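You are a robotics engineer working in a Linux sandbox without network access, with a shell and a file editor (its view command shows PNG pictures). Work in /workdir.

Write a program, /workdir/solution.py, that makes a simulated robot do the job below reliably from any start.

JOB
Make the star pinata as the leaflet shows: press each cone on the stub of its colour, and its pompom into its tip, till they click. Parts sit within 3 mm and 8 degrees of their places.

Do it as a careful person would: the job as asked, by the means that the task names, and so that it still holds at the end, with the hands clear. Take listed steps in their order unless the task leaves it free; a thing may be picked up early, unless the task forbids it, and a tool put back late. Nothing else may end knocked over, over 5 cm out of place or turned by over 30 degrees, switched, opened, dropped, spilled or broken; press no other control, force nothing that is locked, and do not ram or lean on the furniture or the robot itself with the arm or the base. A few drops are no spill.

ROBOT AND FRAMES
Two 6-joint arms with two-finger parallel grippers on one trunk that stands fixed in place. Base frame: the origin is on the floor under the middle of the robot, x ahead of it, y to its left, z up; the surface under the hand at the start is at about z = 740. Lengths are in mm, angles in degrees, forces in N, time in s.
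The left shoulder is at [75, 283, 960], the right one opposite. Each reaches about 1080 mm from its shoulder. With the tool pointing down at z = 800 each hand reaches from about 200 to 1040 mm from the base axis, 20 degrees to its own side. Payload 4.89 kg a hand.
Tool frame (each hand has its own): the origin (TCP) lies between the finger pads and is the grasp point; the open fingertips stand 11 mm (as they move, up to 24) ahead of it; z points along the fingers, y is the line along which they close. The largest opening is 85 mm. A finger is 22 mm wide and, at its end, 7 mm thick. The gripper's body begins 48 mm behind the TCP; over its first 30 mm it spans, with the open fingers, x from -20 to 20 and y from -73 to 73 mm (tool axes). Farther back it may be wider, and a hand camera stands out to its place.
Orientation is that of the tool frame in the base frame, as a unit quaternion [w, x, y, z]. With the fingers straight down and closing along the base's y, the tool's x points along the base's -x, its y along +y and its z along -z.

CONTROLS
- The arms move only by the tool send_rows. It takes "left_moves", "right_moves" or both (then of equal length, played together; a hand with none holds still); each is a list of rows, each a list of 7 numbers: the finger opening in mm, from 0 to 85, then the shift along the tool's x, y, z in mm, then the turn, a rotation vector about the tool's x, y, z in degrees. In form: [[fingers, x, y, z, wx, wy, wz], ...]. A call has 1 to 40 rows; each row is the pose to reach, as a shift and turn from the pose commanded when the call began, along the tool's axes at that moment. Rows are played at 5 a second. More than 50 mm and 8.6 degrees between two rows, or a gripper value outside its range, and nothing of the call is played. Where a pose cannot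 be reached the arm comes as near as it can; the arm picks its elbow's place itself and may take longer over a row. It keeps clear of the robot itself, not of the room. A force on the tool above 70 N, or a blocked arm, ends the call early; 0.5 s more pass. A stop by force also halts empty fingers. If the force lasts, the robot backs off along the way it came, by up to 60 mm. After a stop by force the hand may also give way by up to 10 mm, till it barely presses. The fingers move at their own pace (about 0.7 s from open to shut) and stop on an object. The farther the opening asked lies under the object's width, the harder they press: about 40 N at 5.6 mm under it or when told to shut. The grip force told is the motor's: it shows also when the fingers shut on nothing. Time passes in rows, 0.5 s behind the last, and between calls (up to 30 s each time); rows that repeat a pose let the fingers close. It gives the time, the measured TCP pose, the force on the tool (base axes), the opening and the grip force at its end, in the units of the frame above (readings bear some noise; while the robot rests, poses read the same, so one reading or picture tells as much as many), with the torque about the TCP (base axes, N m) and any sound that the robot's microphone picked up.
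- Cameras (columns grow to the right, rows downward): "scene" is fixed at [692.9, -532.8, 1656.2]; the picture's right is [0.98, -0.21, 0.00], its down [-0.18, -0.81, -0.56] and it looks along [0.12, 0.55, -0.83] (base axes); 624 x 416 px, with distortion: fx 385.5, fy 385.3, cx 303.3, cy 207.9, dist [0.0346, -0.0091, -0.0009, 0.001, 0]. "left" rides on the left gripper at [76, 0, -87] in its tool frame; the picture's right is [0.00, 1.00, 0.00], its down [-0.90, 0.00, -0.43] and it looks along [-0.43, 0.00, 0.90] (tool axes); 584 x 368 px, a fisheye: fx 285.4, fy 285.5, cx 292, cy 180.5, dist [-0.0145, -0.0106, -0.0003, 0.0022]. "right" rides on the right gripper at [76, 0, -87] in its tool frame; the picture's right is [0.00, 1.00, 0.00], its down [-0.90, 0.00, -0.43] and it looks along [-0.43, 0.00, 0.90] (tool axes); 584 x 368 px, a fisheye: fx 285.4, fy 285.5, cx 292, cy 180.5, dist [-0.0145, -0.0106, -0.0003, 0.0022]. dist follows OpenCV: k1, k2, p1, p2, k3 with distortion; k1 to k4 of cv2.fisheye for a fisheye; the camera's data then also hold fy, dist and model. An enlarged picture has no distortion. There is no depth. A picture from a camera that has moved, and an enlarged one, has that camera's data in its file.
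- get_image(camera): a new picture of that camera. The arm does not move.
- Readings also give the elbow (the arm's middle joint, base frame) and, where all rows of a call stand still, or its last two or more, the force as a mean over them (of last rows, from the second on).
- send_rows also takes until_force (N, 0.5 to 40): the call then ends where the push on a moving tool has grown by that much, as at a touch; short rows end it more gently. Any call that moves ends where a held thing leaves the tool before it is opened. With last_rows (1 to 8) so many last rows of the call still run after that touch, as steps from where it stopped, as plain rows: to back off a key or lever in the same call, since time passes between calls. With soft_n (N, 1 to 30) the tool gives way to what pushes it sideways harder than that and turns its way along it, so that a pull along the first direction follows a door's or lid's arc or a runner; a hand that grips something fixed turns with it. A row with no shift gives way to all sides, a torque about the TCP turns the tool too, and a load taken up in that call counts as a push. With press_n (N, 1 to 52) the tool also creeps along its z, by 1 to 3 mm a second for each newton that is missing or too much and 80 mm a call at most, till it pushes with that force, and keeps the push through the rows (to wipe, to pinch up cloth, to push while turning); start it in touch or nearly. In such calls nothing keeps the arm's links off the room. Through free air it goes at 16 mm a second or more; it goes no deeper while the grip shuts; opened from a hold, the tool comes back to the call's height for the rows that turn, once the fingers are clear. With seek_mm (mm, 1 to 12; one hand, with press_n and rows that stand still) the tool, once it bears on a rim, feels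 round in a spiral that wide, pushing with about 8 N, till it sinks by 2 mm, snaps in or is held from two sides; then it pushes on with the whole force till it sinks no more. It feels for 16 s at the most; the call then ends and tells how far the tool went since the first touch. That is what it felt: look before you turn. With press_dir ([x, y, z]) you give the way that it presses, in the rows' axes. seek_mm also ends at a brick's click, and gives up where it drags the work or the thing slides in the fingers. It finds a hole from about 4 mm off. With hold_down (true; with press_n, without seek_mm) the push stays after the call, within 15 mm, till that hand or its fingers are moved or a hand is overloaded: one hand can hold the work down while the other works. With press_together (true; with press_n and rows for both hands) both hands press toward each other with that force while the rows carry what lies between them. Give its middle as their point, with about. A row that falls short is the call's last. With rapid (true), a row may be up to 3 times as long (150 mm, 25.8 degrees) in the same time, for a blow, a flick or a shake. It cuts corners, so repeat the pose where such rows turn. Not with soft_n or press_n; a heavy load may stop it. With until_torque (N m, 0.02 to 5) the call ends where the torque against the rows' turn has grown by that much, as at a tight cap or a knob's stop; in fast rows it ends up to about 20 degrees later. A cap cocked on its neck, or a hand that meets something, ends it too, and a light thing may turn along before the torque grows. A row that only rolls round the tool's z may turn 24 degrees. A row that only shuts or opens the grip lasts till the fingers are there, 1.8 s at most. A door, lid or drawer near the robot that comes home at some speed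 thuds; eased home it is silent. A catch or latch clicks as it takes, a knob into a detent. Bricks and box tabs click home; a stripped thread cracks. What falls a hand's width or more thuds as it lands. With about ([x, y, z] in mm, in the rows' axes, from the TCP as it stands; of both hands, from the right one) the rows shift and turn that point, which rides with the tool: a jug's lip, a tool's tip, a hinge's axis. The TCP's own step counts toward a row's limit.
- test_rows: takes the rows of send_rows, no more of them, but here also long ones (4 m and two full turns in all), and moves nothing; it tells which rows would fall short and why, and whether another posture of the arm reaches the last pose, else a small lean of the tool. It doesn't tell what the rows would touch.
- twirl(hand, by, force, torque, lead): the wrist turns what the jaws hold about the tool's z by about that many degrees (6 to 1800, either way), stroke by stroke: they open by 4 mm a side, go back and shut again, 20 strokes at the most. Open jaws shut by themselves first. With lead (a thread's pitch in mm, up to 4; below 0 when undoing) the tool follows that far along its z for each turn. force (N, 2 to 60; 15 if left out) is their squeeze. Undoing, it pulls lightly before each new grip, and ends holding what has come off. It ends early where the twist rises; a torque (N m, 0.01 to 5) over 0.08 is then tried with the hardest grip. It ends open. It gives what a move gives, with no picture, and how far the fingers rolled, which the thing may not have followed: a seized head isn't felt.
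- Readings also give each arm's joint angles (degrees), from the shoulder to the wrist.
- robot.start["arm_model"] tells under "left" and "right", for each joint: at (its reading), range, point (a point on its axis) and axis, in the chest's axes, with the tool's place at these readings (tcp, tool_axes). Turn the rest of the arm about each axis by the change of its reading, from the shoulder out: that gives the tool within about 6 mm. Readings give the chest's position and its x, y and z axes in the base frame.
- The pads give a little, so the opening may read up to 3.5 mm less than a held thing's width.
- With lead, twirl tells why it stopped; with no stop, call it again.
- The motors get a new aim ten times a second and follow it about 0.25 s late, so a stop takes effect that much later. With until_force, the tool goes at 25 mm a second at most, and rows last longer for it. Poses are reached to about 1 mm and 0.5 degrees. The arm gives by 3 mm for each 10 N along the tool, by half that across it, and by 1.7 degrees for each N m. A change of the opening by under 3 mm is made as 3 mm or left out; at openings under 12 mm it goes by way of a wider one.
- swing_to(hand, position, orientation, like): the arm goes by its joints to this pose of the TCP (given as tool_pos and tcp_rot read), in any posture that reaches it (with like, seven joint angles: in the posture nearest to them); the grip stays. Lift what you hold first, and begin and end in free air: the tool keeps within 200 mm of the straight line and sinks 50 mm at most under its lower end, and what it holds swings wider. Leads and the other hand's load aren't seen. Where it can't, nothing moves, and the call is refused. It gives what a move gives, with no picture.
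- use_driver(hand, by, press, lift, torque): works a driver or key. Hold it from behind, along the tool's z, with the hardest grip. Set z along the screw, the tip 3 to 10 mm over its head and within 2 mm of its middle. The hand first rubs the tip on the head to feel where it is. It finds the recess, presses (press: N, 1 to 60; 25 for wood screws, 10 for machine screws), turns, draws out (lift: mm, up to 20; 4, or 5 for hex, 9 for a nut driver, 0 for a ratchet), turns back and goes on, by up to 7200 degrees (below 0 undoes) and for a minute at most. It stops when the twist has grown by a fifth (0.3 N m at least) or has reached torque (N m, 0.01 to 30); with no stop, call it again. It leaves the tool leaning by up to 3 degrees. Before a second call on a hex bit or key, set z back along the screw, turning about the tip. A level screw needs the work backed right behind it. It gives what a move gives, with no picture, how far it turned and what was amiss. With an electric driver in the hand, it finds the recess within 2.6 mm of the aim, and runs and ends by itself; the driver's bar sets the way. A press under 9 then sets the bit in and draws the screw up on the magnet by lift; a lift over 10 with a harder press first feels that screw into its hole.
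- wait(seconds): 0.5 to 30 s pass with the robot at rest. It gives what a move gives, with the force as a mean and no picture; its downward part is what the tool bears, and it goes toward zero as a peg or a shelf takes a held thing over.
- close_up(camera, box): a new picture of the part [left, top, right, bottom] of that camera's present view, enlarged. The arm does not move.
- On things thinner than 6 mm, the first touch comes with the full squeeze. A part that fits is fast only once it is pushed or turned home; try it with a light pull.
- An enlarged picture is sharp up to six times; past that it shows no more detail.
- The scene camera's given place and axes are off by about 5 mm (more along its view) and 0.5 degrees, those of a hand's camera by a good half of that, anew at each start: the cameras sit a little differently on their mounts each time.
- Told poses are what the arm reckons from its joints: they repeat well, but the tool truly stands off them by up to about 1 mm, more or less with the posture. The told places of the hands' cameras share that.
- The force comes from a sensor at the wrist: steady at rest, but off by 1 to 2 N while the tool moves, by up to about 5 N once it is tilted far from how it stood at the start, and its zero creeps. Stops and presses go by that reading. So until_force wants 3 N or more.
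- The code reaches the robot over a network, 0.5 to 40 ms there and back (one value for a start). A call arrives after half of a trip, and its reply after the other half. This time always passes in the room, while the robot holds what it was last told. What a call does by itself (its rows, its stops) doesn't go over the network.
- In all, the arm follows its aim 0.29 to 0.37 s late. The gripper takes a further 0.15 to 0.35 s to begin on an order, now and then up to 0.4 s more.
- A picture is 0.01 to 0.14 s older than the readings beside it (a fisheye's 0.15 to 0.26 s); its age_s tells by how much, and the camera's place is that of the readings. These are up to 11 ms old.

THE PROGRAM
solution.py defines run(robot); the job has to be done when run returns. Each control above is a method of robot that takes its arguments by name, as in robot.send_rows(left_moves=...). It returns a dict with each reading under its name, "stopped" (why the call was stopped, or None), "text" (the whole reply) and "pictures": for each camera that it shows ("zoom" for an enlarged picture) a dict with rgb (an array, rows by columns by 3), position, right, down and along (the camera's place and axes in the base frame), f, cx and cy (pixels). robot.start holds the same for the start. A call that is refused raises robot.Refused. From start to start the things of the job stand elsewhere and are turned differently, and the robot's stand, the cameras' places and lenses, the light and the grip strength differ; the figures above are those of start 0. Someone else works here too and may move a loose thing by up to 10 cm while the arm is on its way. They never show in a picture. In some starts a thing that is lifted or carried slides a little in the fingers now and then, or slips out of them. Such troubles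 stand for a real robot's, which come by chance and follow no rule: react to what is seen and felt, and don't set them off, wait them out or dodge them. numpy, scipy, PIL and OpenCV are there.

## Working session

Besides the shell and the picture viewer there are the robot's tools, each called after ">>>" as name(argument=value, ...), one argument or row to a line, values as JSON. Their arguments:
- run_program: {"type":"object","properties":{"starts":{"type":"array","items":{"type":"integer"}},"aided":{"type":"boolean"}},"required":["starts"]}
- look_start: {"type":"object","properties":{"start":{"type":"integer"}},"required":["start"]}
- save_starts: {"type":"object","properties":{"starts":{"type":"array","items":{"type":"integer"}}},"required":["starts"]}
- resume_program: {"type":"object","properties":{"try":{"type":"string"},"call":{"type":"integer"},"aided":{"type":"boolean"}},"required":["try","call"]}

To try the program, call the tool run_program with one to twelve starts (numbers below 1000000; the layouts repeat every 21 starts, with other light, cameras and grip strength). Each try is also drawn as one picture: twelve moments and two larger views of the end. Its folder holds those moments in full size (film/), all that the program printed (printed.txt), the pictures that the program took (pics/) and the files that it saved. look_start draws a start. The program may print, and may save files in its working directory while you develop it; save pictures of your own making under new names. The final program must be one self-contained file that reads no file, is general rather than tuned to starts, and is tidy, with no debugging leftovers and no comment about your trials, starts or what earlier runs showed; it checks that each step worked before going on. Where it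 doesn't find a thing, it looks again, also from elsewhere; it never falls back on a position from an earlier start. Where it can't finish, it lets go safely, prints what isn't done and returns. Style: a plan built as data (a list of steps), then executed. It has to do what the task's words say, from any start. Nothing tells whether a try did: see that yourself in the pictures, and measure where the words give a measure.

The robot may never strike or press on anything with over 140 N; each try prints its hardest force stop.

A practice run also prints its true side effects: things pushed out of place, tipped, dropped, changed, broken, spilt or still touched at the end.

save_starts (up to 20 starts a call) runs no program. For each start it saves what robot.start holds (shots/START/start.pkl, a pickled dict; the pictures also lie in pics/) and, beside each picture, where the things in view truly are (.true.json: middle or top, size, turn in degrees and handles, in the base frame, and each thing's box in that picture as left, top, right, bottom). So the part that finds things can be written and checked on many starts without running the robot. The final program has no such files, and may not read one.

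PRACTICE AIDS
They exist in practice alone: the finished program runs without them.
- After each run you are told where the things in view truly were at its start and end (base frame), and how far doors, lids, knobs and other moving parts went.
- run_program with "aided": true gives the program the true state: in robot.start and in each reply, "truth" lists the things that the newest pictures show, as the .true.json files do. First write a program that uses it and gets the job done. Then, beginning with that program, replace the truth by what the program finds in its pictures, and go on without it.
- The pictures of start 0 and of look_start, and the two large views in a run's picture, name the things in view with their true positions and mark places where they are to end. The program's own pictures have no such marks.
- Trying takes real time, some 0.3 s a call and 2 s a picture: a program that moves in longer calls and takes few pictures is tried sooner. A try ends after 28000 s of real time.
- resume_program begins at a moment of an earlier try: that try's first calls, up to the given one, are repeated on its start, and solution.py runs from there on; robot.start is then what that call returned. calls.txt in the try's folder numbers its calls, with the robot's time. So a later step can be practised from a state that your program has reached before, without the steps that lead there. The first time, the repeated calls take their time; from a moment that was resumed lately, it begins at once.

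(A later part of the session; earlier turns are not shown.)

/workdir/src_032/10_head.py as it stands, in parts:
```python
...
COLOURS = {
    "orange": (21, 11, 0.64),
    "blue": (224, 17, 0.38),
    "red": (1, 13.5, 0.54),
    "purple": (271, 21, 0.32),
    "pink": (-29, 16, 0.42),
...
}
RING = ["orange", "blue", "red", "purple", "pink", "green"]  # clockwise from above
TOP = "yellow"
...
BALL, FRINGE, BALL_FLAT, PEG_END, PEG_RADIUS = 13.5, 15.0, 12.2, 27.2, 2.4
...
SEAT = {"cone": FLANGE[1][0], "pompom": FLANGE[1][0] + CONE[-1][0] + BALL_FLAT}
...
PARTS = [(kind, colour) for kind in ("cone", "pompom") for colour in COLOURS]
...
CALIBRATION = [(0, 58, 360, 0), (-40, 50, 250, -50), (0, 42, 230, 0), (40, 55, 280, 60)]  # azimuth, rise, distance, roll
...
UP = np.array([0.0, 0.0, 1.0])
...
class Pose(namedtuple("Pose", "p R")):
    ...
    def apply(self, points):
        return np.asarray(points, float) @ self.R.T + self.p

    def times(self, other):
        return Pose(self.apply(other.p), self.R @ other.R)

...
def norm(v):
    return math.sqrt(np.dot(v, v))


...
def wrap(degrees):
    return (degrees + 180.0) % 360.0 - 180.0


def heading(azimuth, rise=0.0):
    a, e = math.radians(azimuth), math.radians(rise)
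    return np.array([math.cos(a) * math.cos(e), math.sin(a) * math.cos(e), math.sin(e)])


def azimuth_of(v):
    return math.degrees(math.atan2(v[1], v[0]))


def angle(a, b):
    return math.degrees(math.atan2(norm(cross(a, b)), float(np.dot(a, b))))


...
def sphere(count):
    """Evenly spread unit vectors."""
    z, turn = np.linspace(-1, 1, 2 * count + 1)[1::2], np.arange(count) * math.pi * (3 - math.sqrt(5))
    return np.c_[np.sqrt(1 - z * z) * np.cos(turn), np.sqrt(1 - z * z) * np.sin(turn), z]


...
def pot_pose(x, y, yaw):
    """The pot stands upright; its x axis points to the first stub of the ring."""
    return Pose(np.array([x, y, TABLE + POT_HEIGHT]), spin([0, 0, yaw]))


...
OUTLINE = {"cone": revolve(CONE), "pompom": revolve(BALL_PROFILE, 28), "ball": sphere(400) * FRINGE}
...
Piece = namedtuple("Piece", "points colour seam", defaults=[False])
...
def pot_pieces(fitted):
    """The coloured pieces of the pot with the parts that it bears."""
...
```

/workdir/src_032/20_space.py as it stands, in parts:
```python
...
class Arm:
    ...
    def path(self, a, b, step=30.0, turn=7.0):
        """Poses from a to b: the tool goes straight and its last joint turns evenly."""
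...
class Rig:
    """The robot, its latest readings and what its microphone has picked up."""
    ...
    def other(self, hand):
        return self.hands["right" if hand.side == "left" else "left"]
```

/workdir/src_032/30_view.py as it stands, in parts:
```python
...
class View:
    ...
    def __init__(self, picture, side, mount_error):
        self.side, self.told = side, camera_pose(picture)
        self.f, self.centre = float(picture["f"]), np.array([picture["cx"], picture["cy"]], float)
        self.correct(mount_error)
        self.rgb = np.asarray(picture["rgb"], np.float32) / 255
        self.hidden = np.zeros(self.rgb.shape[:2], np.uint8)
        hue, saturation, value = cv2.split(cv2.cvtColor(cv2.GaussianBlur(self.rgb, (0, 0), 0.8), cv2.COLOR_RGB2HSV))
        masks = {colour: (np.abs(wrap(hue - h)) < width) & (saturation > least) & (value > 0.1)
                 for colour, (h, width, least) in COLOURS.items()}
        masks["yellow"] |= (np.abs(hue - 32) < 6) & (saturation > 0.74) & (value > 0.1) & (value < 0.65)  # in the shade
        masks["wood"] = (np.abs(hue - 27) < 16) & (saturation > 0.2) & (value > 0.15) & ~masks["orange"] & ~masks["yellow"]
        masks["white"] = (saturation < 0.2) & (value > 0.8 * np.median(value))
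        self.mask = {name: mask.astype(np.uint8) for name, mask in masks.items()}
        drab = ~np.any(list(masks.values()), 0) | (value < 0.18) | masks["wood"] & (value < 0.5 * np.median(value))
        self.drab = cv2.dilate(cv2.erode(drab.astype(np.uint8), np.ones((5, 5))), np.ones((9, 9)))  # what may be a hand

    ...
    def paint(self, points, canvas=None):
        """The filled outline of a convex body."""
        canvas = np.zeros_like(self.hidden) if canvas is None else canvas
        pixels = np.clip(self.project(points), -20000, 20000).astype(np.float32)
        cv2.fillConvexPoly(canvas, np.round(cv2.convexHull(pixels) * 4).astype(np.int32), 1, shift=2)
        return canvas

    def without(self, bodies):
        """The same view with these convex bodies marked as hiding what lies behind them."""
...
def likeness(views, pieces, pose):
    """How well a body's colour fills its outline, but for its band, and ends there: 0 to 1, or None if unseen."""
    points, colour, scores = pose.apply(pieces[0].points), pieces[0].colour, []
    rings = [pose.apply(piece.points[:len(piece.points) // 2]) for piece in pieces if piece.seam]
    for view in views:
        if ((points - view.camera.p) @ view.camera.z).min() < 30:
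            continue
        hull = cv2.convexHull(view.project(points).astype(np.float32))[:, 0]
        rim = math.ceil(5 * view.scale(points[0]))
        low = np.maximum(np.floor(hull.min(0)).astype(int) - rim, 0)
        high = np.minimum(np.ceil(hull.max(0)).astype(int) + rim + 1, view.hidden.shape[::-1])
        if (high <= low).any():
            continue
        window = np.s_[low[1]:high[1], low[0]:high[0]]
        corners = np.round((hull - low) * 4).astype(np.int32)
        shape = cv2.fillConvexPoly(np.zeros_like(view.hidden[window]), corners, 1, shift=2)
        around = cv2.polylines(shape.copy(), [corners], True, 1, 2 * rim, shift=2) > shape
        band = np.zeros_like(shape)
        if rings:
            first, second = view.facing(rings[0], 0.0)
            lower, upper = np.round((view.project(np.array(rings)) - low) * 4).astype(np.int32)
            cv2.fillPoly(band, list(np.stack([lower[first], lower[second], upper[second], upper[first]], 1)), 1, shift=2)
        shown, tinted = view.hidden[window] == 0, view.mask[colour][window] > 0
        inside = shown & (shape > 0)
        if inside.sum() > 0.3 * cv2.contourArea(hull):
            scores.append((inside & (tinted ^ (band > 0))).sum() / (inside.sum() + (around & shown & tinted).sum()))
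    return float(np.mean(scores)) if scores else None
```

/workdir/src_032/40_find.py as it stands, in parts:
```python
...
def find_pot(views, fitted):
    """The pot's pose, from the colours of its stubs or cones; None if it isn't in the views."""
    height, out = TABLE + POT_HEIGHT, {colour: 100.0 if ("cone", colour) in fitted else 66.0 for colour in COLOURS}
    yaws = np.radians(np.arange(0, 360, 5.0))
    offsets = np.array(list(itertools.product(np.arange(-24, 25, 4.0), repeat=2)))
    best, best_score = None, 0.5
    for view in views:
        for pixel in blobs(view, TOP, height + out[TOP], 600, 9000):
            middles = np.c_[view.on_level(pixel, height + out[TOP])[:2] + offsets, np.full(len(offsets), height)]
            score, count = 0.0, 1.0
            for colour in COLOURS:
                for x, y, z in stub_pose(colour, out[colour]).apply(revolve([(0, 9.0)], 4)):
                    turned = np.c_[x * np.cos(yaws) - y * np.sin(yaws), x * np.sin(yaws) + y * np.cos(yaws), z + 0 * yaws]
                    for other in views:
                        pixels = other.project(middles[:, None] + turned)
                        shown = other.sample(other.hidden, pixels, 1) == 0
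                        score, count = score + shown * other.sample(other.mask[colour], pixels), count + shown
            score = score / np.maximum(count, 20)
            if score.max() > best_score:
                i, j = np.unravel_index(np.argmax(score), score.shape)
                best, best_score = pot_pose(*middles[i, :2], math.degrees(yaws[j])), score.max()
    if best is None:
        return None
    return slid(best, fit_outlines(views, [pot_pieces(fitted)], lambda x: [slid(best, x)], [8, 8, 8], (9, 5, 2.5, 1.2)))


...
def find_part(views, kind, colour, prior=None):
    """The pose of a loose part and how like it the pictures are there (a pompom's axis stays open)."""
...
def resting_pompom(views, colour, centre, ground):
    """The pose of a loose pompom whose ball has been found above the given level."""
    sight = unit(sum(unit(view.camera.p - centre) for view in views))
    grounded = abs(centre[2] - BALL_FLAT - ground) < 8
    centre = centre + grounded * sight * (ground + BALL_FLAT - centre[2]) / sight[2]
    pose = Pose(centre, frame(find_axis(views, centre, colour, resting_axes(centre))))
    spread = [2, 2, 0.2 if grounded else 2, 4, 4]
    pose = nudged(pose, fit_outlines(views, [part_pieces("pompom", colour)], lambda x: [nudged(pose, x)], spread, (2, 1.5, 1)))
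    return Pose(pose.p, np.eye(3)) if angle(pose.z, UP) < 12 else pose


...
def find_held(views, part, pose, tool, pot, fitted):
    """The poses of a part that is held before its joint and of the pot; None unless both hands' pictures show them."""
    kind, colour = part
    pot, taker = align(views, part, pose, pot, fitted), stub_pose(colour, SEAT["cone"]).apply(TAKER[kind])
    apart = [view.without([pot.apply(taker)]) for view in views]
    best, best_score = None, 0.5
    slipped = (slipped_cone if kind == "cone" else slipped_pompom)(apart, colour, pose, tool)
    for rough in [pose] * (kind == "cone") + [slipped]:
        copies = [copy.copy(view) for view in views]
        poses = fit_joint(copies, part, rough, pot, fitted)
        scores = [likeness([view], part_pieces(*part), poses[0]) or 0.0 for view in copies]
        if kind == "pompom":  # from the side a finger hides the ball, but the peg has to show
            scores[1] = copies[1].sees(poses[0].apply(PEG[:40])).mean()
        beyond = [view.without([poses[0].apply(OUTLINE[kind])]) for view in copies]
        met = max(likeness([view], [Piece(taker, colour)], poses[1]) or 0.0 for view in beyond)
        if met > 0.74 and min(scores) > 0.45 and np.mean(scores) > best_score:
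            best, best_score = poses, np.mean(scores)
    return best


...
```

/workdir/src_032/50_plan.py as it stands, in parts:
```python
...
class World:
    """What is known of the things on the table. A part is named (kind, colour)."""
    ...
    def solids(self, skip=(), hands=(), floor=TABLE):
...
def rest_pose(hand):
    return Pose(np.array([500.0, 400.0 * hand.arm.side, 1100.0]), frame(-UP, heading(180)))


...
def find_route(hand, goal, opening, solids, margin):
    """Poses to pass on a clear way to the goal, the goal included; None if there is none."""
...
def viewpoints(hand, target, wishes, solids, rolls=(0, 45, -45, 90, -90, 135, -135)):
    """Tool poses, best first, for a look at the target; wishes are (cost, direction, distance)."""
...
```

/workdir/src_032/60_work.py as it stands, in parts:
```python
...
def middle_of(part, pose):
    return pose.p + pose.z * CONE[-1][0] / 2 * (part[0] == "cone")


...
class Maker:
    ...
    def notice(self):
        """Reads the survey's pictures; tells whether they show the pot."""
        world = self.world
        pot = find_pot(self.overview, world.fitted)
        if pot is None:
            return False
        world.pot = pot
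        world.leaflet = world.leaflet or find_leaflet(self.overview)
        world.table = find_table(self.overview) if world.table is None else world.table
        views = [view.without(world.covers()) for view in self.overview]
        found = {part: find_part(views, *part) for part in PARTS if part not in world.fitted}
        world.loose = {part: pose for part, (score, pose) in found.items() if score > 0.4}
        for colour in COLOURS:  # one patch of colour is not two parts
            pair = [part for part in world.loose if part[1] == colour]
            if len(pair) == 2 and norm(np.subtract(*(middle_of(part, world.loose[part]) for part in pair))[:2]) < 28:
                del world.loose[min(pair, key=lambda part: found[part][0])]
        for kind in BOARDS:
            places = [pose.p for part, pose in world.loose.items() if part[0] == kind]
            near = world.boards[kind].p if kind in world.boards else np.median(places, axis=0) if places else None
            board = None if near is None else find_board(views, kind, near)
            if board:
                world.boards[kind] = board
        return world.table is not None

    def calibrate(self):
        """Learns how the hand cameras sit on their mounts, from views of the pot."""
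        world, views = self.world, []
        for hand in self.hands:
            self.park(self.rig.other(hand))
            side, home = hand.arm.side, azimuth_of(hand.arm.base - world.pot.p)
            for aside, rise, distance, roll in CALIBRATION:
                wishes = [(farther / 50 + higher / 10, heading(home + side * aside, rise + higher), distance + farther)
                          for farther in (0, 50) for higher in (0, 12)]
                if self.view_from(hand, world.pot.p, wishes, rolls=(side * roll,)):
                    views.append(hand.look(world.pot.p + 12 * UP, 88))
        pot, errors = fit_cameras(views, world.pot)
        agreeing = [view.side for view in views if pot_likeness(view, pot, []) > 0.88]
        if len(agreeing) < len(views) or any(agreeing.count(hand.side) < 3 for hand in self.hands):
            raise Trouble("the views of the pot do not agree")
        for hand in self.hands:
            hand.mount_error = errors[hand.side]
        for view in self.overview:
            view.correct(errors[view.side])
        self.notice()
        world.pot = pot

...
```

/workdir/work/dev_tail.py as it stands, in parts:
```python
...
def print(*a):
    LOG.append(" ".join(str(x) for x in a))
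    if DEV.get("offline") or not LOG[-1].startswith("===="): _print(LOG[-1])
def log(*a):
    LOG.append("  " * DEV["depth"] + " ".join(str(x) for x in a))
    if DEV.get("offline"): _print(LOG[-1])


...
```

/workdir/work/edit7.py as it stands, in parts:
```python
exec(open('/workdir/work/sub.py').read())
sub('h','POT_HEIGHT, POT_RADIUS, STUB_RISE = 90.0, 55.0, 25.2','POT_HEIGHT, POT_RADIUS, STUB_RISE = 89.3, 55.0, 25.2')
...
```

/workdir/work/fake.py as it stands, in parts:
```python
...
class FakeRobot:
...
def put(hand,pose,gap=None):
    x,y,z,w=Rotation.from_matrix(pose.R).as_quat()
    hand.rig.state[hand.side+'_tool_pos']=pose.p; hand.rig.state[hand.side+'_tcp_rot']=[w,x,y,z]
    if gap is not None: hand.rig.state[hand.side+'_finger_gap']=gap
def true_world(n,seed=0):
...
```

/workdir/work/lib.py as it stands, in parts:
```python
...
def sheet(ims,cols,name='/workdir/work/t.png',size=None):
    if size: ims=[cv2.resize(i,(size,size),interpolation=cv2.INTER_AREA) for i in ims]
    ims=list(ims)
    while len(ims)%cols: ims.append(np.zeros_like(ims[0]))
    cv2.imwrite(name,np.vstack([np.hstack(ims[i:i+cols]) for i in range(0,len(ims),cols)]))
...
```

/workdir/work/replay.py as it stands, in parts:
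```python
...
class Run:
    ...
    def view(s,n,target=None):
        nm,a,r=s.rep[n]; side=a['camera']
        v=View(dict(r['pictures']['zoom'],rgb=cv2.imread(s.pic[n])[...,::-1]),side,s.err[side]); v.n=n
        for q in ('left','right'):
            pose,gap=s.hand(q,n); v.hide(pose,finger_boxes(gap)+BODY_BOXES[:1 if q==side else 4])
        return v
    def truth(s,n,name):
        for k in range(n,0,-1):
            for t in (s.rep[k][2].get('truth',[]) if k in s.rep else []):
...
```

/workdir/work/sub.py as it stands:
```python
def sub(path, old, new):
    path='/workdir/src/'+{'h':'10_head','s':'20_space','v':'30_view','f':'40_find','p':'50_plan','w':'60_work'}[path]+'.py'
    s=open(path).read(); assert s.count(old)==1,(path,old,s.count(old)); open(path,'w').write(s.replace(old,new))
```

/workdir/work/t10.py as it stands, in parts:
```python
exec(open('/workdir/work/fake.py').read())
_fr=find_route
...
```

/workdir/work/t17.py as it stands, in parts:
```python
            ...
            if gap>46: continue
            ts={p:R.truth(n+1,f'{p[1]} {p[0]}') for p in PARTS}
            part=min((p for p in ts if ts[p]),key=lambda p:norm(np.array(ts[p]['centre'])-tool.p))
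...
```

```bash
cd /workdir && python - <<'E'
exec(open('work/sub.py').read())
sub('w','''                wishes = [(farther / 50 + higher / 10, heading(home + side * aside, rise + higher), distance + farther)
                          for farther in (0, 50) for higher in (0, 12)]
''','''                wishes = [(farther / 50 + abs(higher) / 10 + 2 * (1 - share), heading(home + side * aside * share, rise + higher),
                           distance + farther) for farther in (0, 50, 110, 180) for higher in (0, 12, -10) for share in (1, 0.5)]
''')
# a part's own colour may go on beyond the piece that is rated
sub('v','''    """How well a body's colour fills its outline, but for its band, and ends there: 0 to 1, or None if unseen."""''',
'''    """How well the first piece's colour fills its outline, but for its band, and ends with the body: 0 to 1, or None if unseen."""''')
sub('v','''        band = np.zeros_like(shape)
''','''        for piece in pieces[1:]:
            if piece.colour and not piece.seam:
                around &= view.paint(pose.apply(piece.points))[window] == 0
        band = np.zeros_like(shape)
''')
sub('f','''        met = max(likeness([view], [Piece(taker, colour)], poses[1]) or 0.0 for view in beyond)
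        if met > 0.74 and min(scores) > 0.45 and np.mean(scores) > best_score:
''','''        met = max(likeness([view], [Piece(taker, colour)] + spike, poses[1]) or 0.0 for view in beyond)
        if met > 0.7 and min(scores) > 0.38 and np.mean(scores) > best_score:
''')
sub('f','''    best, best_score = None, 0.5
    slipped''','''    spike, best, best_score = [piece for piece in pot_pieces(fitted) if piece.colour == colour], None, 0.55
    slipped''')
sub('f','grounded = abs(centre[2] - BALL_FLAT - ground) < 8','grounded = centre[2] - BALL_FLAT - ground < 8')
sub('w','''        found = {part: find_part(views, *part) for part in PARTS if part not in world.fitted}
        world.loose = {part: pose for part, (score, pose) in found.items() if score > 0.4}
        for colour in COLOURS:  # one patch of colour is not two parts
            pair = [part for part in world.loose if part[1] == colour]
            if len(pair) == 2 and norm(np.subtract(*(middle_of(part, world.loose[part]) for part in pair))[:2]) < 28:
                del world.loose[min(pair, key=lambda part: found[part][0])]
''','''        world.loose = {}
        for colour in COLOURS:
            rest = views
            for kind in [kind for kind in SEAT if (kind, colour) not in world.fitted]:
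                score, pose = find_part(rest, kind, colour)
                if score > (0.5 if kind == "cone" else 0.4):
                    world.loose[kind, colour] = pose
                    rest = [view.without([pose.apply(1.15 * OUTLINE[kind])]) for view in views]  # one patch is not two parts
''')
E
cat > work/t36.py <<'E'
exec(open('/workdir/work/fake.py').read())
for n,xy in [(n,None) for n in range(20)]+[(17,(920,200)),(17,(930,-200)),(17,(740,220)),(17,(730,-200))]:
    rig=Rig(FakeRobot(n)); W=true_world(n); H=rig.hands; msg=''
    if xy: W.pot=pot_pose(*xy,0); W.loose={}
    for hand in H.values():
        for h in H.values(): put(h,rest_pose(h),80)
        side, home = hand.arm.side, azimuth_of(hand.arm.base - W.pot.p)
        for aside, rise, distance, roll in CALIBRATION:
            wishes = [(farther / 50 + abs(higher) / 10 + 2 * (1 - share), heading(home + side * aside * share, rise + higher),
                       distance + farther) for farther in (0, 50, 110, 180) for higher in (0, 12, -10) for share in (1, 0.5)]
            S=W.solids(hands=[rig.other(hand)])
            for p in itertools.islice(viewpoints(hand,W.pot.p,wishes,S,rolls=(side*roll,)),6):
                if find_route(hand,p,80,S,15): put(hand,p); d=p.times(hand.mount).p-W.pot.p; msg+=' %4.0f/%2.0f/%3.0f'%(side*wrap(azimuth_of(d)-home),90-angle(d,UP),norm(d)); break
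            else: msg+='  NONE      '
        msg+=' |'
    print(n,W.pot.p[:2],msg)
E
python work/t36.py
```

```text
0 [779.  22.]     0/58/360  -40/50/250    0/42/230   40/55/280 |   -0/58/360  -40/50/250   -0/42/230   40/55/280 |
1 [791.  21.]     0/58/360  -40/50/250    0/42/230   40/55/280 |   -0/58/360  -40/50/250   -0/42/230   40/55/280 |
2 [795.  81.]     0/58/360  -40/50/250    0/42/230   40/55/280 |   -0/58/360  -40/50/250   -0/42/230   40/55/280 |
3 [859.  84.]     0/58/360  -40/50/250    0/42/230   40/55/280 |   -0/58/360  -40/50/250   -0/42/230   40/55/280 |
4 [769.  32.]     0/58/360  -40/50/250    0/42/230   40/55/280 |   -0/58/360  -40/50/250   -0/42/230   40/55/280 |
5 [811. -17.]     0/58/360  -40/50/250    0/42/230   40/55/280 |   -0/58/360  -40/50/250   -0/42/230   40/55/280 |
6 [804.  -2.]     0/58/360  -40/50/250    0/42/230   40/55/280 |   -0/58/360  -40/50/250   -0/42/230   40/55/280 |
7 [851. 112.]     0/58/360  -40/50/250    0/42/230   40/55/280 |   -0/58/360  -40/50/250   -0/42/230   40/55/280 |
8 [802. 116.]     0/58/360  -40/50/250    0/42/230   40/55/280 |    0/58/360  -40/50/250    0/42/230   40/55/280 |
9 [ 761. -122.]     0/58/360  -40/50/250   -0/42/230   40/55/280 |   -0/58/360  -40/50/250   -0/42/230   40/55/280 |
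10 [766. -54.]     0/58/360  -40/50/250    0/42/230   40/55/280 |   -0/58/360  -40/50/250   -0/42/230   40/55/280 |
11 [821. 149.]     0/58/360  -40/50/250    0/42/230   40/55/280 |   -0/58/360  -40/50/250   -0/42/230   40/55/280 |
12 [801.  31.]     0/58/360  -40/50/250    0/42/230   40/55/280 |   -0/58/360  -40/50/250   -0/42/230   40/55/280 |
13 [787. 143.]     0/58/360  -40/50/250    0/42/230   40/55/280 |    0/58/360  -40/50/250    0/42/230   40/55/280 |
14 [793.  11.]     0/58/360  -40/50/250    0/42/230   40/55/280 |   -0/58/360  -40/50/250   -0/42/230   40/55/280 |
15 [854. -37.]     0/58/360  -40/50/250    0/42/230   40/55/280 |   -0/58/360  -40/50/250   -0/42/230   40/55/280 |
16 [782. 101.]     0/58/360  -40/50/250    0/42/230   40/55/280 |   -0/58/360  -40/50/250   -0/42/230   40/55/280 |
17 [898. 178.]     0/58/360  -40/50/250    0/42/230   40/55/280 |   -0/48/360  -20/50/250   -0/42/230   20/55/280 |
18 [853.  83.]     0/58/360  -40/50/250    0/42/230   40/55/280 |   -0/58/360  -40/50/250   -0/42/230   40/55/280 |
19 [856.  57.]     0/58/360  -40/50/250    0/42/230   40/55/280 |   -0/58/360  -40/50/250   -0/42/230   40/55/280 |
17 [920. 200.]     0/58/360  -40/50/250    0/42/230   40/55/280 |   -0/48/360  -20/50/250   -0/42/230   40/45/280 |
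17 [ 930. -200.]     0/48/360  -20/50/300    0/42/230   40/45/280 |   -0/58/360  -40/50/250   -0/42/230   40/55/280 |
17 [740. 220.]     0/58/360  -40/50/250    0/42/230   40/55/280 |   -0/58/360  -40/50/250   -0/42/230   40/55/280 |
17 [ 730. -200.]     0/58/360  -40/50/250    0/42/230   40/55/280 |   -0/58/360  -40/50/250   -0/42/230   40/55/280 |
```

```bash
cd /workdir && sed -n 20,60p work/replay.py; cat > work/t37.py <<'E'
exec(open('/workdir/work/replay.py').read())
np.set_printoptions(precision=0,suppress=True,linewidth=200)
class M(Maker):
    def __init__(s): s.world=World()
for a in sys.argv[1:]:
    run,s=a.split(':'); R=Run(f'{run}_start{s}'); m=M()
    ns=sorted(R.pic)[:4]; m.overview=[R.view(n) for n in ns]; sc={}
    _fp=find_part
    def find_part(v,k,c,prior=None):
        r=_fp(v,k,c,prior); sc[k,c]=r[0]; return r
    m.notice(); find_part=_fp; msg=''
    for part in PARTS:
        t=next((t for n in ns[::-1] for t in R.rep[n][2].get('truth',[]) if t['name']==f'{part[1]} {part[0]}'),None)
        p=m.world.loose.get(part)
        if p is None: msg+=f' | MISSING {part} {sc[part]:.2f}'; continue
        e=middle_of(part,p)-t['centre']
        if norm(e[:2])>12 or (part[0]=='cone' and abs(angle(p.z,UP)-t['tilt'])>15): msg+=f' | WRONG {part} {sc[part]:.2f} {e}'
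    print(a,'min cone %.2f pompom %.2f'%tuple(min(v for p,v in sc.items() if p[0]==k and p in m.world.loose) for k in SEAT),msg,flush=True)
E
(python work/t37.py 031:{1,2,3,4,5,6,7,8,9,10,11,12} > work/p0.txt 2>&1 &); python work/t37.py 032:{0,1,3,4,6,7,13,14,15,16,17,18}; sleep 5; cat work/p0.txt
```

```text
    def view(s,n,target=None):
        nm,a,r=s.rep[n]; side=a['camera']
        v=View(dict(r['pictures']['zoom'],rgb=cv2.imread(s.pic[n])[...,::-1]),side,s.err[side]); v.n=n
        for q in ('left','right'):
            pose,gap=s.hand(q,n); v.hide(pose,finger_boxes(gap)+BODY_BOXES[:1 if q==side else 4])
        return v
    def truth(s,n,name):
        for k in range(n,0,-1):
            for t in (s.rep[k][2].get('truth',[]) if k in s.rep else []):
                if t['name']==name: return t
    def state(s,n): return [x for x in s.states if x['n']<n][-1]
def show_edges(v,pieces,reach=1.2):
    im=draw(v,[p.points for p in pieces if not p.seam])
    for i in range(len(pieces)):
        h=v.edges(pieces,i,reach)
        if h:
            for e in h[4]: cv2.circle(im,tuple(np.round(e).astype(int)),2,(0,0,255),-1)
    return im

def offline(R,n):
    """A Maker with the state of the step that holds call n and the hands as at call n."""
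    snap=copy.deepcopy(R.state(n)); state=dict(snap['state'])
    for k in sorted(R.rep):
        if snap['n']<k<=n: state.update({q:v for q,v in R.rep[k][2].items() if q not in('pictures','truth','text')})
    for h in snap['hands'].values(): h['lens']['rgb']=np.zeros(h['lens']['rgb'],np.uint8)
    class P:
        start=dict(snap['state'],pictures={s:h['lens'] for s,h in snap['hands'].items()}); Refused=RuntimeError
    m=Maker(P()); vars(m.world).update(snap['world']); vars(m).update(snap['maker'])
    for side,h in snap['hands'].items(): vars(m.rig.hands[side]).update(h)
    m.rig.state.update(state)
    t=R.truth(n,'papered pinata pot')
    if t: m.world.pot=pot_pose(t['centre'][0],t['centre'][1],t['yaw']+120)
    return m
032:0 min cone 0.86 pompom 0.59 
032:1 min cone 0.82 pompom 0.76 
032:3 min cone 0.77 pompom 0.60 
032:4 min cone 0.83 pompom 0.71 
032:6 min cone 0.76 pompom 0.59 
032:7 min cone 0.84 pompom 0.71 
032:13 min cone 0.84 pompom 0.66 
032:14 min cone 0.73 pompom 0.60 
032:15 min cone 0.60 pompom 0.68 
032:16 min cone 0.73 pompom 0.71 
032:17 min cone 0.87 pompom 0.64 
032:18 min cone 0.75 pompom 0.59 
031:1 min cone 0.82 pompom 0.76 
031:2 min cone 0.85 pompom 0.55 
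031:3 min cone 0.77 pompom 0.60 
031:4 min cone 0.83 pompom 0.71 
031:5 min cone 0.88 pompom 0.78 
031:6 min cone 0.75 pompom 0.58 
031:7 min cone 0.84 pompom 0.70 
031:8 min cone 0.70 pompom 0.67 
031:9 min cone 0.84 pompom 0.75 
031:10 min cone 0.78 pompom 0.67 
031:11 min cone 0.76 pompom 0.72 
031:12 min cone 0.83 pompom 0.66 
```

```bash
cd /workdir && cat > work/t38.py <<'E'
exec(open('/workdir/work/replay.py').read())
np.set_printoptions(precision=2,suppress=True,linewidth=200)
ims=[]
for a in sys.argv[1:]:
    run,s,n0=a.split(':'); n0=int(n0); R=Run(f'{run}_start{s}'); v=R.view(n0)
    d=[d for k,n,d in R.notes if k=='measure' and n==n0][0]; part,load=d['load']
    hue,sat,val=cv2.split(cv2.cvtColor(cv2.GaussianBlur(v.rgb,(0,0),0.8),cv2.COLOR_RGB2HSV))
    im=(np.clip(v.rgb[...,::-1],0,1)**0.5*255).astype(np.uint8).copy()
    m=np.dstack([v.mask[part[1]]*255,(v.hidden>0)*np.uint8(120),((val<0.18)&(sat>0.5))*np.uint8(255)]).astype(np.uint8)
    ims+=[cv2.resize(x,(300,300),interpolation=cv2.INTER_AREA) for x in (im,m,np.dstack([(sat*255).astype(np.uint8)]*3))]
sheet(ims,6)
E
python work/t38.py 032:18:475 032:18:485 032:15:546 032:15:461 032:14:529 032:6:402 031:10:649 031:6:800
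```

```text
(no output)
```

View /workdir/work/t.png

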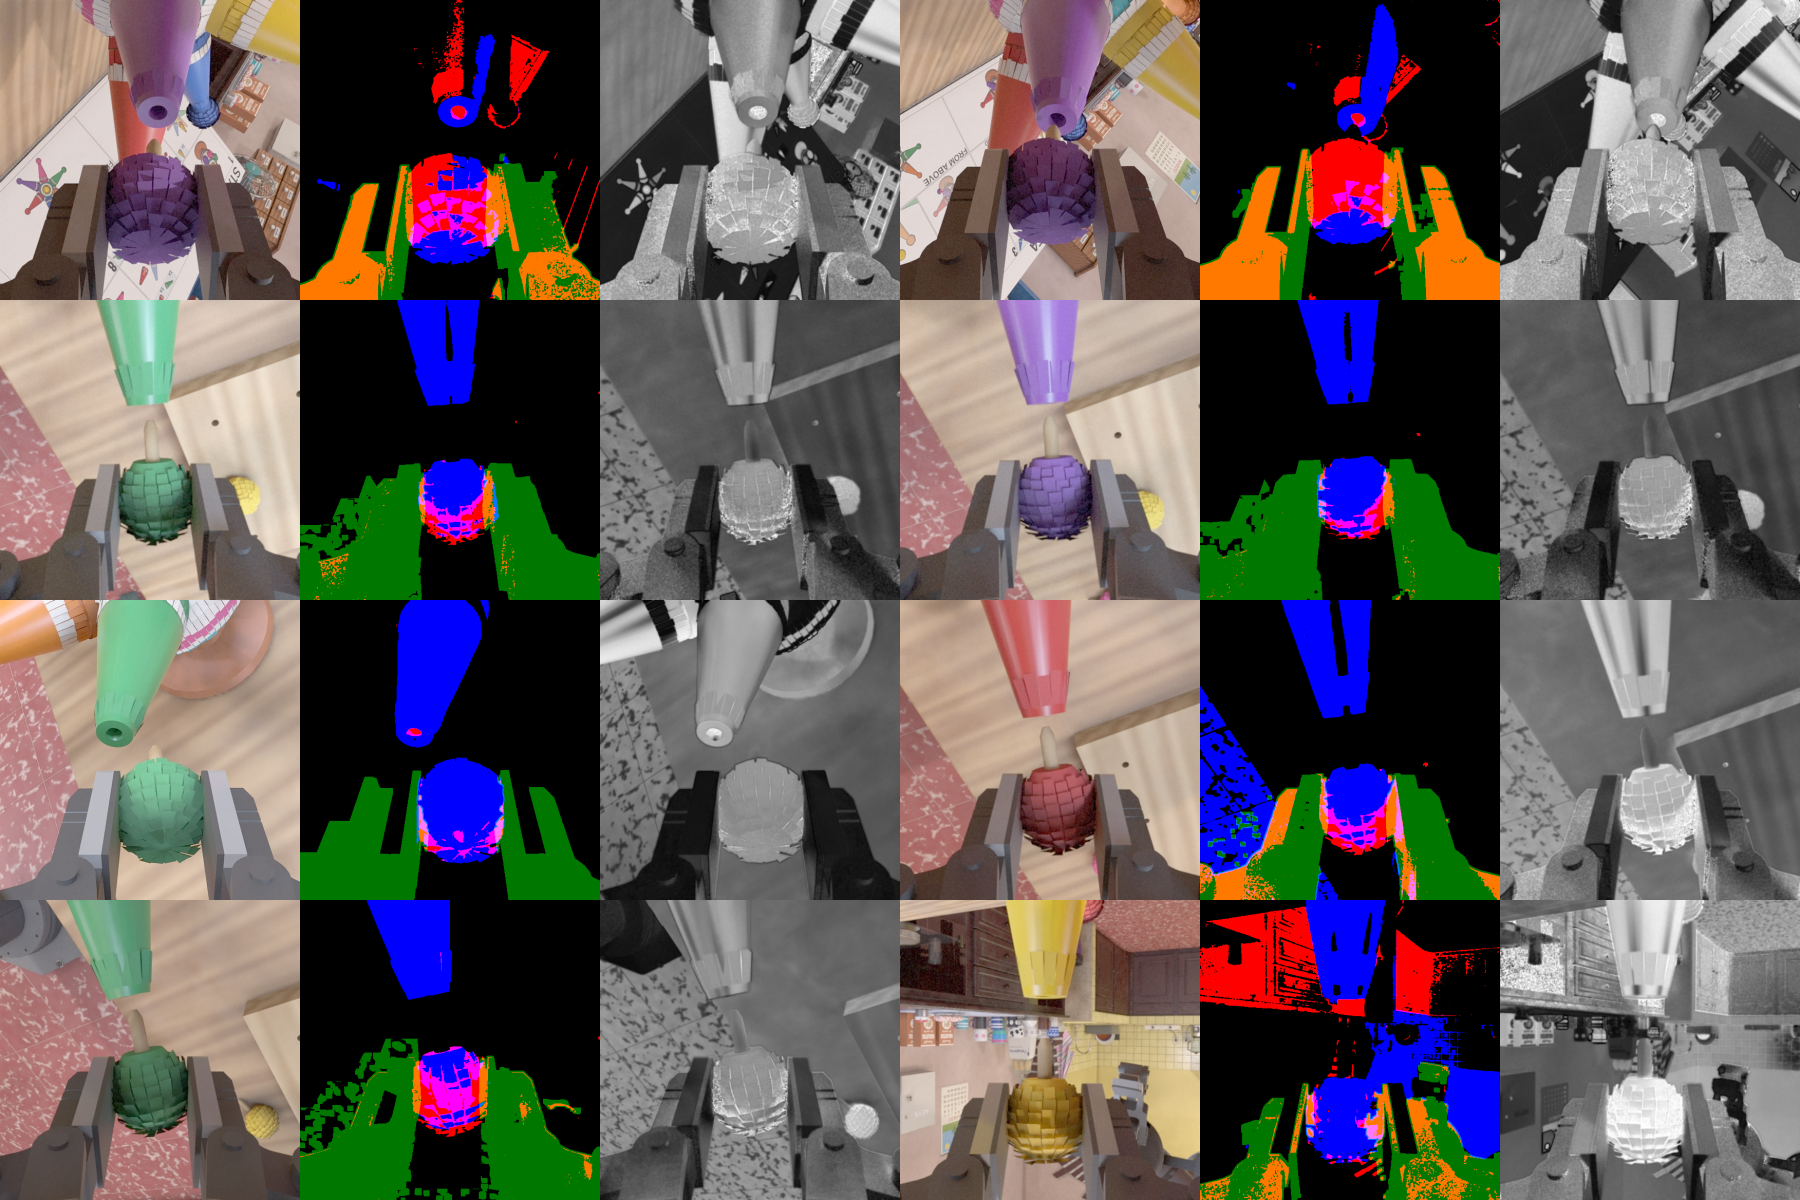

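```bash
cd /workdir && cat > work/t39.py <<'E'
exec(open('/workdir/work/replay.py').read())
np.set_printoptions(precision=2,suppress=True,linewidth=200)
# colour statistics of held balls in own views, by brightness
for run in sys.argv[1:]:
  acc={}
  for d0 in sorted(glob.glob(f'runs/{run}_start*')):
    R=Run(os.path.basename(d0))
    for k,n0,d in R.notes:
        if k!='measure' or d['load'][0][0]!='pompom' or n0+1 not in R.pic: continue
        part=d['load'][0]; v=R.view(n0); t=R.truth(n0+1,f'{part[1]} {part[0]}'); tool=R.hand(v.side,n0)[0]
        p=tool.times(d['load'][1]); c=np.array(t['centre'])+6.1*p.z
        m=v.paint(c+sphere(100)*9)>0
        hsv=cv2.cvtColor(cv2.GaussianBlur(v.rgb,(0,0),0.8),cv2.COLOR_RGB2HSV)[m]; f=v.mask[part[1]][m].mean()
        if f<0.75: print(d0[5:],n0,part[1],'%.2f'%f,'hue',np.percentile(wrap(hsv[:,0]-COLOURS[part[1]][0]),[10,50,90]),'sat',np.percentile(hsv[:,1],[10,50,90]),'val',np.percentile(hsv[:,2],[10,50,90]))
E
python work/t39.py 032
```

```text
032_start18 475 purple 0.62 hue [-5.27  4.96 27.15] sat [0.61 0.68 0.81] val [0.06 0.13 0.22]
032_start18 479 purple 0.64 hue [-5.13  4.88 27.51] sat [0.61 0.67 0.8 ] val [0.07 0.14 0.23]
032_start18 482 purple 0.69 hue [ 6.37 10.6  27.69] sat [0.56 0.6  0.72] val [0.08 0.22 0.41]
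032_start18 485 purple 0.32 hue [-3.75 21.61 49.8 ] sat [0.62 0.72 0.83] val [0.04 0.1  0.2 ]
032_start18 489 purple 0.32 hue [-3.83 21.41 49.12] sat [0.62 0.72 0.83] val [0.04 0.1  0.21]
032_start18 521 purple 0.67 hue [ 5.33 12.65 21.96] sat [0.57 0.61 0.71] val [0.08 0.13 0.23]
032_start18 609 green 0.72 hue [-14.72  -8.53  -2.95] sat [0.53 0.57 0.69] val [0.08 0.13 0.19]
032_start18 612 green 0.70 hue [-13.69  -7.4    1.04] sat [0.52 0.57 0.71] val [0.07 0.13 0.19]
032_start6 457 purple 0.63 hue [-3.    8.78 24.17] sat [0.59 0.65 0.77] val [0.06 0.13 0.29]
032_start7 370 blue 0.74 hue [ 0.99  4.12 11.11] sat [0.67 0.72 0.79] val [0.08 0.13 0.2 ]
032_start7 548 green 0.65 hue [-7.24  6.1  15.76] sat [0.56 0.61 0.69] val [0.06 0.11 0.18]
032_start7 551 green 0.58 hue [-8.57  6.08 15.29] sat [0.57 0.62 0.7 ] val [0.06 0.11 0.22]
```

```bash
cd /workdir && python - <<'E'
exec(open('work/sub.py').read())
sub('v','''        masks["yellow"] |= (np.abs(hue - 32) < 6) & (saturation > 0.74) & (value > 0.1) & (value < 0.65)  # in the shade
''','''        for colour, (h, width, least, darkest, lightest) in SHADES.items():
            masks[colour] |= (np.abs(hue - h) < width) & (saturation > least) & (value > darkest) & (value < lightest)
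''')
sub('h','''RING = [''','''# Likewise in the shade, where the table's light tints them, with the range of brightness.
SHADES = {
    "yellow": (32, 6, 0.74, 0.1, 0.65),
    "blue": (226, 20, 0.55, 0.04, 0.2),
    "purple": (288, 34, 0.55, 0.04, 0.2),
    "green": (120, 40, 0.5, 0.04, 0.2),
}
RING = [''')
E
cat > work/b31.sh <<'E'
#!/bin/bash
# b31.sh NAME kind runsA -- runsB
cd /workdir; N=$1; K=${2:-pompom}
A=${A:-"032:0 032:1 032:3 032:4 032:6 032:7 031:8 031:11"}; B=${B:-"032:13 032:14 032:15 032:16 032:18 031:10 031:12 031:2"}
python work/t31.py $K $A > work/p0.txt 2>&1 &
python work/t31.py $K $B > work/p1.txt 2>&1; wait
cat work/p0.txt work/p1.txt > work/$N.txt
python - <<P
import re,numpy as np
L=open('work/$N.txt').read().split('\n'); rows=[]
for l in L:
    m=re.search(r'err (\S+) (\S+) (\S+) tilt (\S+) tip (\S+)',l)
    if m:
        r=[float(x) for x in m.groups()]; rows.append(r)
        if np.linalg.norm(r[:3])>2.8 or abs(r[3])>4.5 or abs(r[4])>2.2: print(l)
    elif l: print(l)
rows=np.array(rows); print(len(rows),'mean',rows.mean(0).round(2),'sd',rows.std(0).round(2),'mad',(1.48*np.median(abs(rows-np.median(rows,0)),0)).round(2))
P
E
work/b31.sh shade pompom; work/b31.sh shadec cone
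```

```text
032:0 378 red err -0.3 2.9 0.0 tilt -0.6 tip -0.2 pegs [0.17, -0.0] 1.0s
032:0 508 green err -2.7 1.7 0.1 tilt -2.1 tip -0.6 pegs [0.97, 0.34] 1.6s
032:1 355 blue err 0.4 1.0 -0.3 tilt -5.0 tip -2.0 pegs [-0.33, -0.24] 1.0s
031:8 470 red err -0.1 2.0 0.9 tilt 6.6 tip 3.1 pegs [0.36, -0.19] 1.1s
032:13 519 green err 0.3 1.2 -1.7 tilt -14.9 tip -6.6 pegs [0.0, -0.07] 1.2s
032:14 529 green UNSEEN
032:16 443 red err 0.1 -3.1 0.4 tilt -1.2 tip 0.0 pegs [0.49, 0.75] 1.4s
032:16 598 yellow err 2.1 0.7 0.3 tilt 7.3 tip 0.5 pegs [0.0, 0.24] 2.0s
032:16 601 yellow err 1.0 0.8 -1.4 tilt -7.9 tip -1.7 pegs [0.0, -0.01] 2.0s
032:18 475 purple err -2.9 -0.5 -0.9 tilt -8.7 tip -3.7 pegs [0.03, -0.36] 1.1s
032:18 489 purple err 1.9 4.2 2.3 tilt 5.7 tip 4.2 pegs [0.0, -0.05] 1.2s
282 mean [ 0.03  0.51 -0.49  0.   -0.48] sd [0.8  0.97 0.69 1.81 0.82] mad [0.74 1.04 0.74 1.18 0.59]
132 mean [0.08 0.2  0.17 0.27 0.32] sd [0.61 0.64 0.46 0.37 0.5 ] mad [0.67 0.67 0.44 0.44 0.59]
```

```bash
cd /workdir && cat > work/summ.py <<'E'
import re,sys,glob,collections
import numpy as np
for f in sorted(glob.glob(f'/workdir/runs/{sys.argv[1]}_start*/log.txt'),key=lambda f:int(re.search(r'start(\d+)',f)[1])):
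    L=open(f).read().split('\n'); s=re.search(r'start(\d+)',f)[1]; out=[]; step=None; fmax=0; cnt=collections.Counter(); ctx=None
    for i,l in enumerate(L):
        t=l.strip()
        if l.startswith('===='):
            step=' '.join(re.findall(r"'(\w+)'",l)[1:]); cnt['m']=0; cnt['p']=0
        m=re.match(r'(\w+) ',t)
        if m and m[1] in('take','press','put_down','hold','set_on','check','fetch','free'): ctx=m[1]
        if t.startswith('free'): out.append(f'{i+1}:{step} FREE')
        if t.startswith('press'):
            cnt['p']+=1
            if cnt['p']>1: out.append(f'{i+1}:{step} press again')
        m=re.search(r'= way_left (\S+)',l)
        if m and not float(m[1])<6: out.append(f'{i+1}:{step} left {m[1]}')
        if '= measure' in l:
            cnt['m']+=1
            if cnt['m']==5: out.append(f'{i+1}:{step} 5 measures')
        m=re.search(r'F\[\s*(\S+)\s+(\S+)\s+(\S+?)\s*\]',l)
        if m:
            F=np.linalg.norm([float(x) for x in m.groups()]); fmax=max(fmax,F)
            if F>9 and ctx!='press' and 'until' not in l: out.append(f'{i+1}:{step} F{F:.0f} in {ctx}')
        if 'stopped in row' in l and ctx in('take','hold'): out.append(f'{i+1}:{step} touch in {ctx}')
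        m=re.search(r'heard: (.*)',l)
        if m and m[1].strip()!='snap': out.append(f'{i+1}:{step} heard {m[1][:30]}')
        if re.match(r'(fit|station|calibrate|survey|inspect)[a-z ]*:',l): out.append(f'{i+1}: {l[-60:]}')
        if 'find_route None' in l: out.append(f'{i+1}:noroute')
        if 'Traceback' in l: out.append('TRACEBACK')
    print(s,f'fmax {fmax:.0f}','; '.join(out))
E
python work/summ.py 032
```

```text
0 fmax 28 
1 fmax 24 676:pompom blue 5 measures
3 fmax 22 
4 fmax 21 
6 fmax 29 
7 fmax 23 875: fit pompom pink: the pink pompom is not where it was; 1070: t pompom yellow: the yellow pompom lies badly in the fingers
13 fmax 22 957:pompom green left 13.6
14 fmax 24 
15 fmax 23 590: ompom orange: the orange pompom is not seen before its joint; 655:pompom orange 5 measures
16 fmax 24 625: ompom orange: the orange pompom is not seen before its joint; 681:pompom orange 5 measures; 1108:pompom yellow left 14.5
17 fmax 2 51: calibrate: the views of the pot do not agree; 101: calibrate: the views of the pot do not agree; 151: calibrate: the views of the pot do not agree; 201: calibrate: the views of the pot do not agree; 251: calibrate: the views of the pot do not agree
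18 fmax 24 675: fit pompom blue: the blue pompom is not where it was; 722:pompom blue FREE; 727: it pompom blue: the blue pompom is out of the fingers' reach; 936:pompom purple 5 measures; 937: ompom purple: the purple pompom is not seen before its joint; 1138:pompom green left inf; 1200: t pompom yellow: the yellow pompom lies badly in the fingers
```

```bash
cd /workdir && cat > work/t40.py <<'E'
exec(open('/workdir/work/replay.py').read())
np.set_printoptions(precision=0,suppress=True,linewidth=200)
import re
for run in sys.argv[1:]:
  for d0 in sorted(glob.glob(f'runs/{run}_start*')):
    R=Run(os.path.basename(d0)); last={}; W=[(n,d) for k,n,d in R.notes if k=='world']
    held={}
    for n,d in W:
        for l in d['loads'].values():
            if l: held.setdefault(f'{l[0][1]} {l[0][0]}',[]).append(n)
        for p in d['fitted']: held.setdefault(f'{p[1]} {p[0]}',[]).append(n)
    for n in sorted(R.rep):
        for t in R.rep[n][2].get('truth',[]):
            nm=t['name']
            if nm in last and 'pot' not in nm:
                n0,t0=last[nm]; e=norm(np.subtract(t['centre'],t0['centre']))
                if e>12 and not any(n0-1<=h<=n+1 for h in held.get(nm,[])): print(d0[5:],nm,n0,n,np.array(t0['centre']),np.array(t['centre']),'%.0f'%e,t0['tilt'],t['tilt'])
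            last[nm]=(n,t)
E
python work/t40.py 032 031 | head -60
```

```text
032_start14 red cone 150 151 [707. 242. 767.] [738. 165. 756.] 84 83 101
031_start4 yellow cone 114 115 [652. 289. 766.] [132. 239.  16.] 914 113 101
031_start8 pink cone 127 128 [760. 590. 763.] [769. 592. 781.] 20 90 61
031_start8 pink cone 128 129 [769. 592. 781.] [753. 580. 760.] 29 61 93
```

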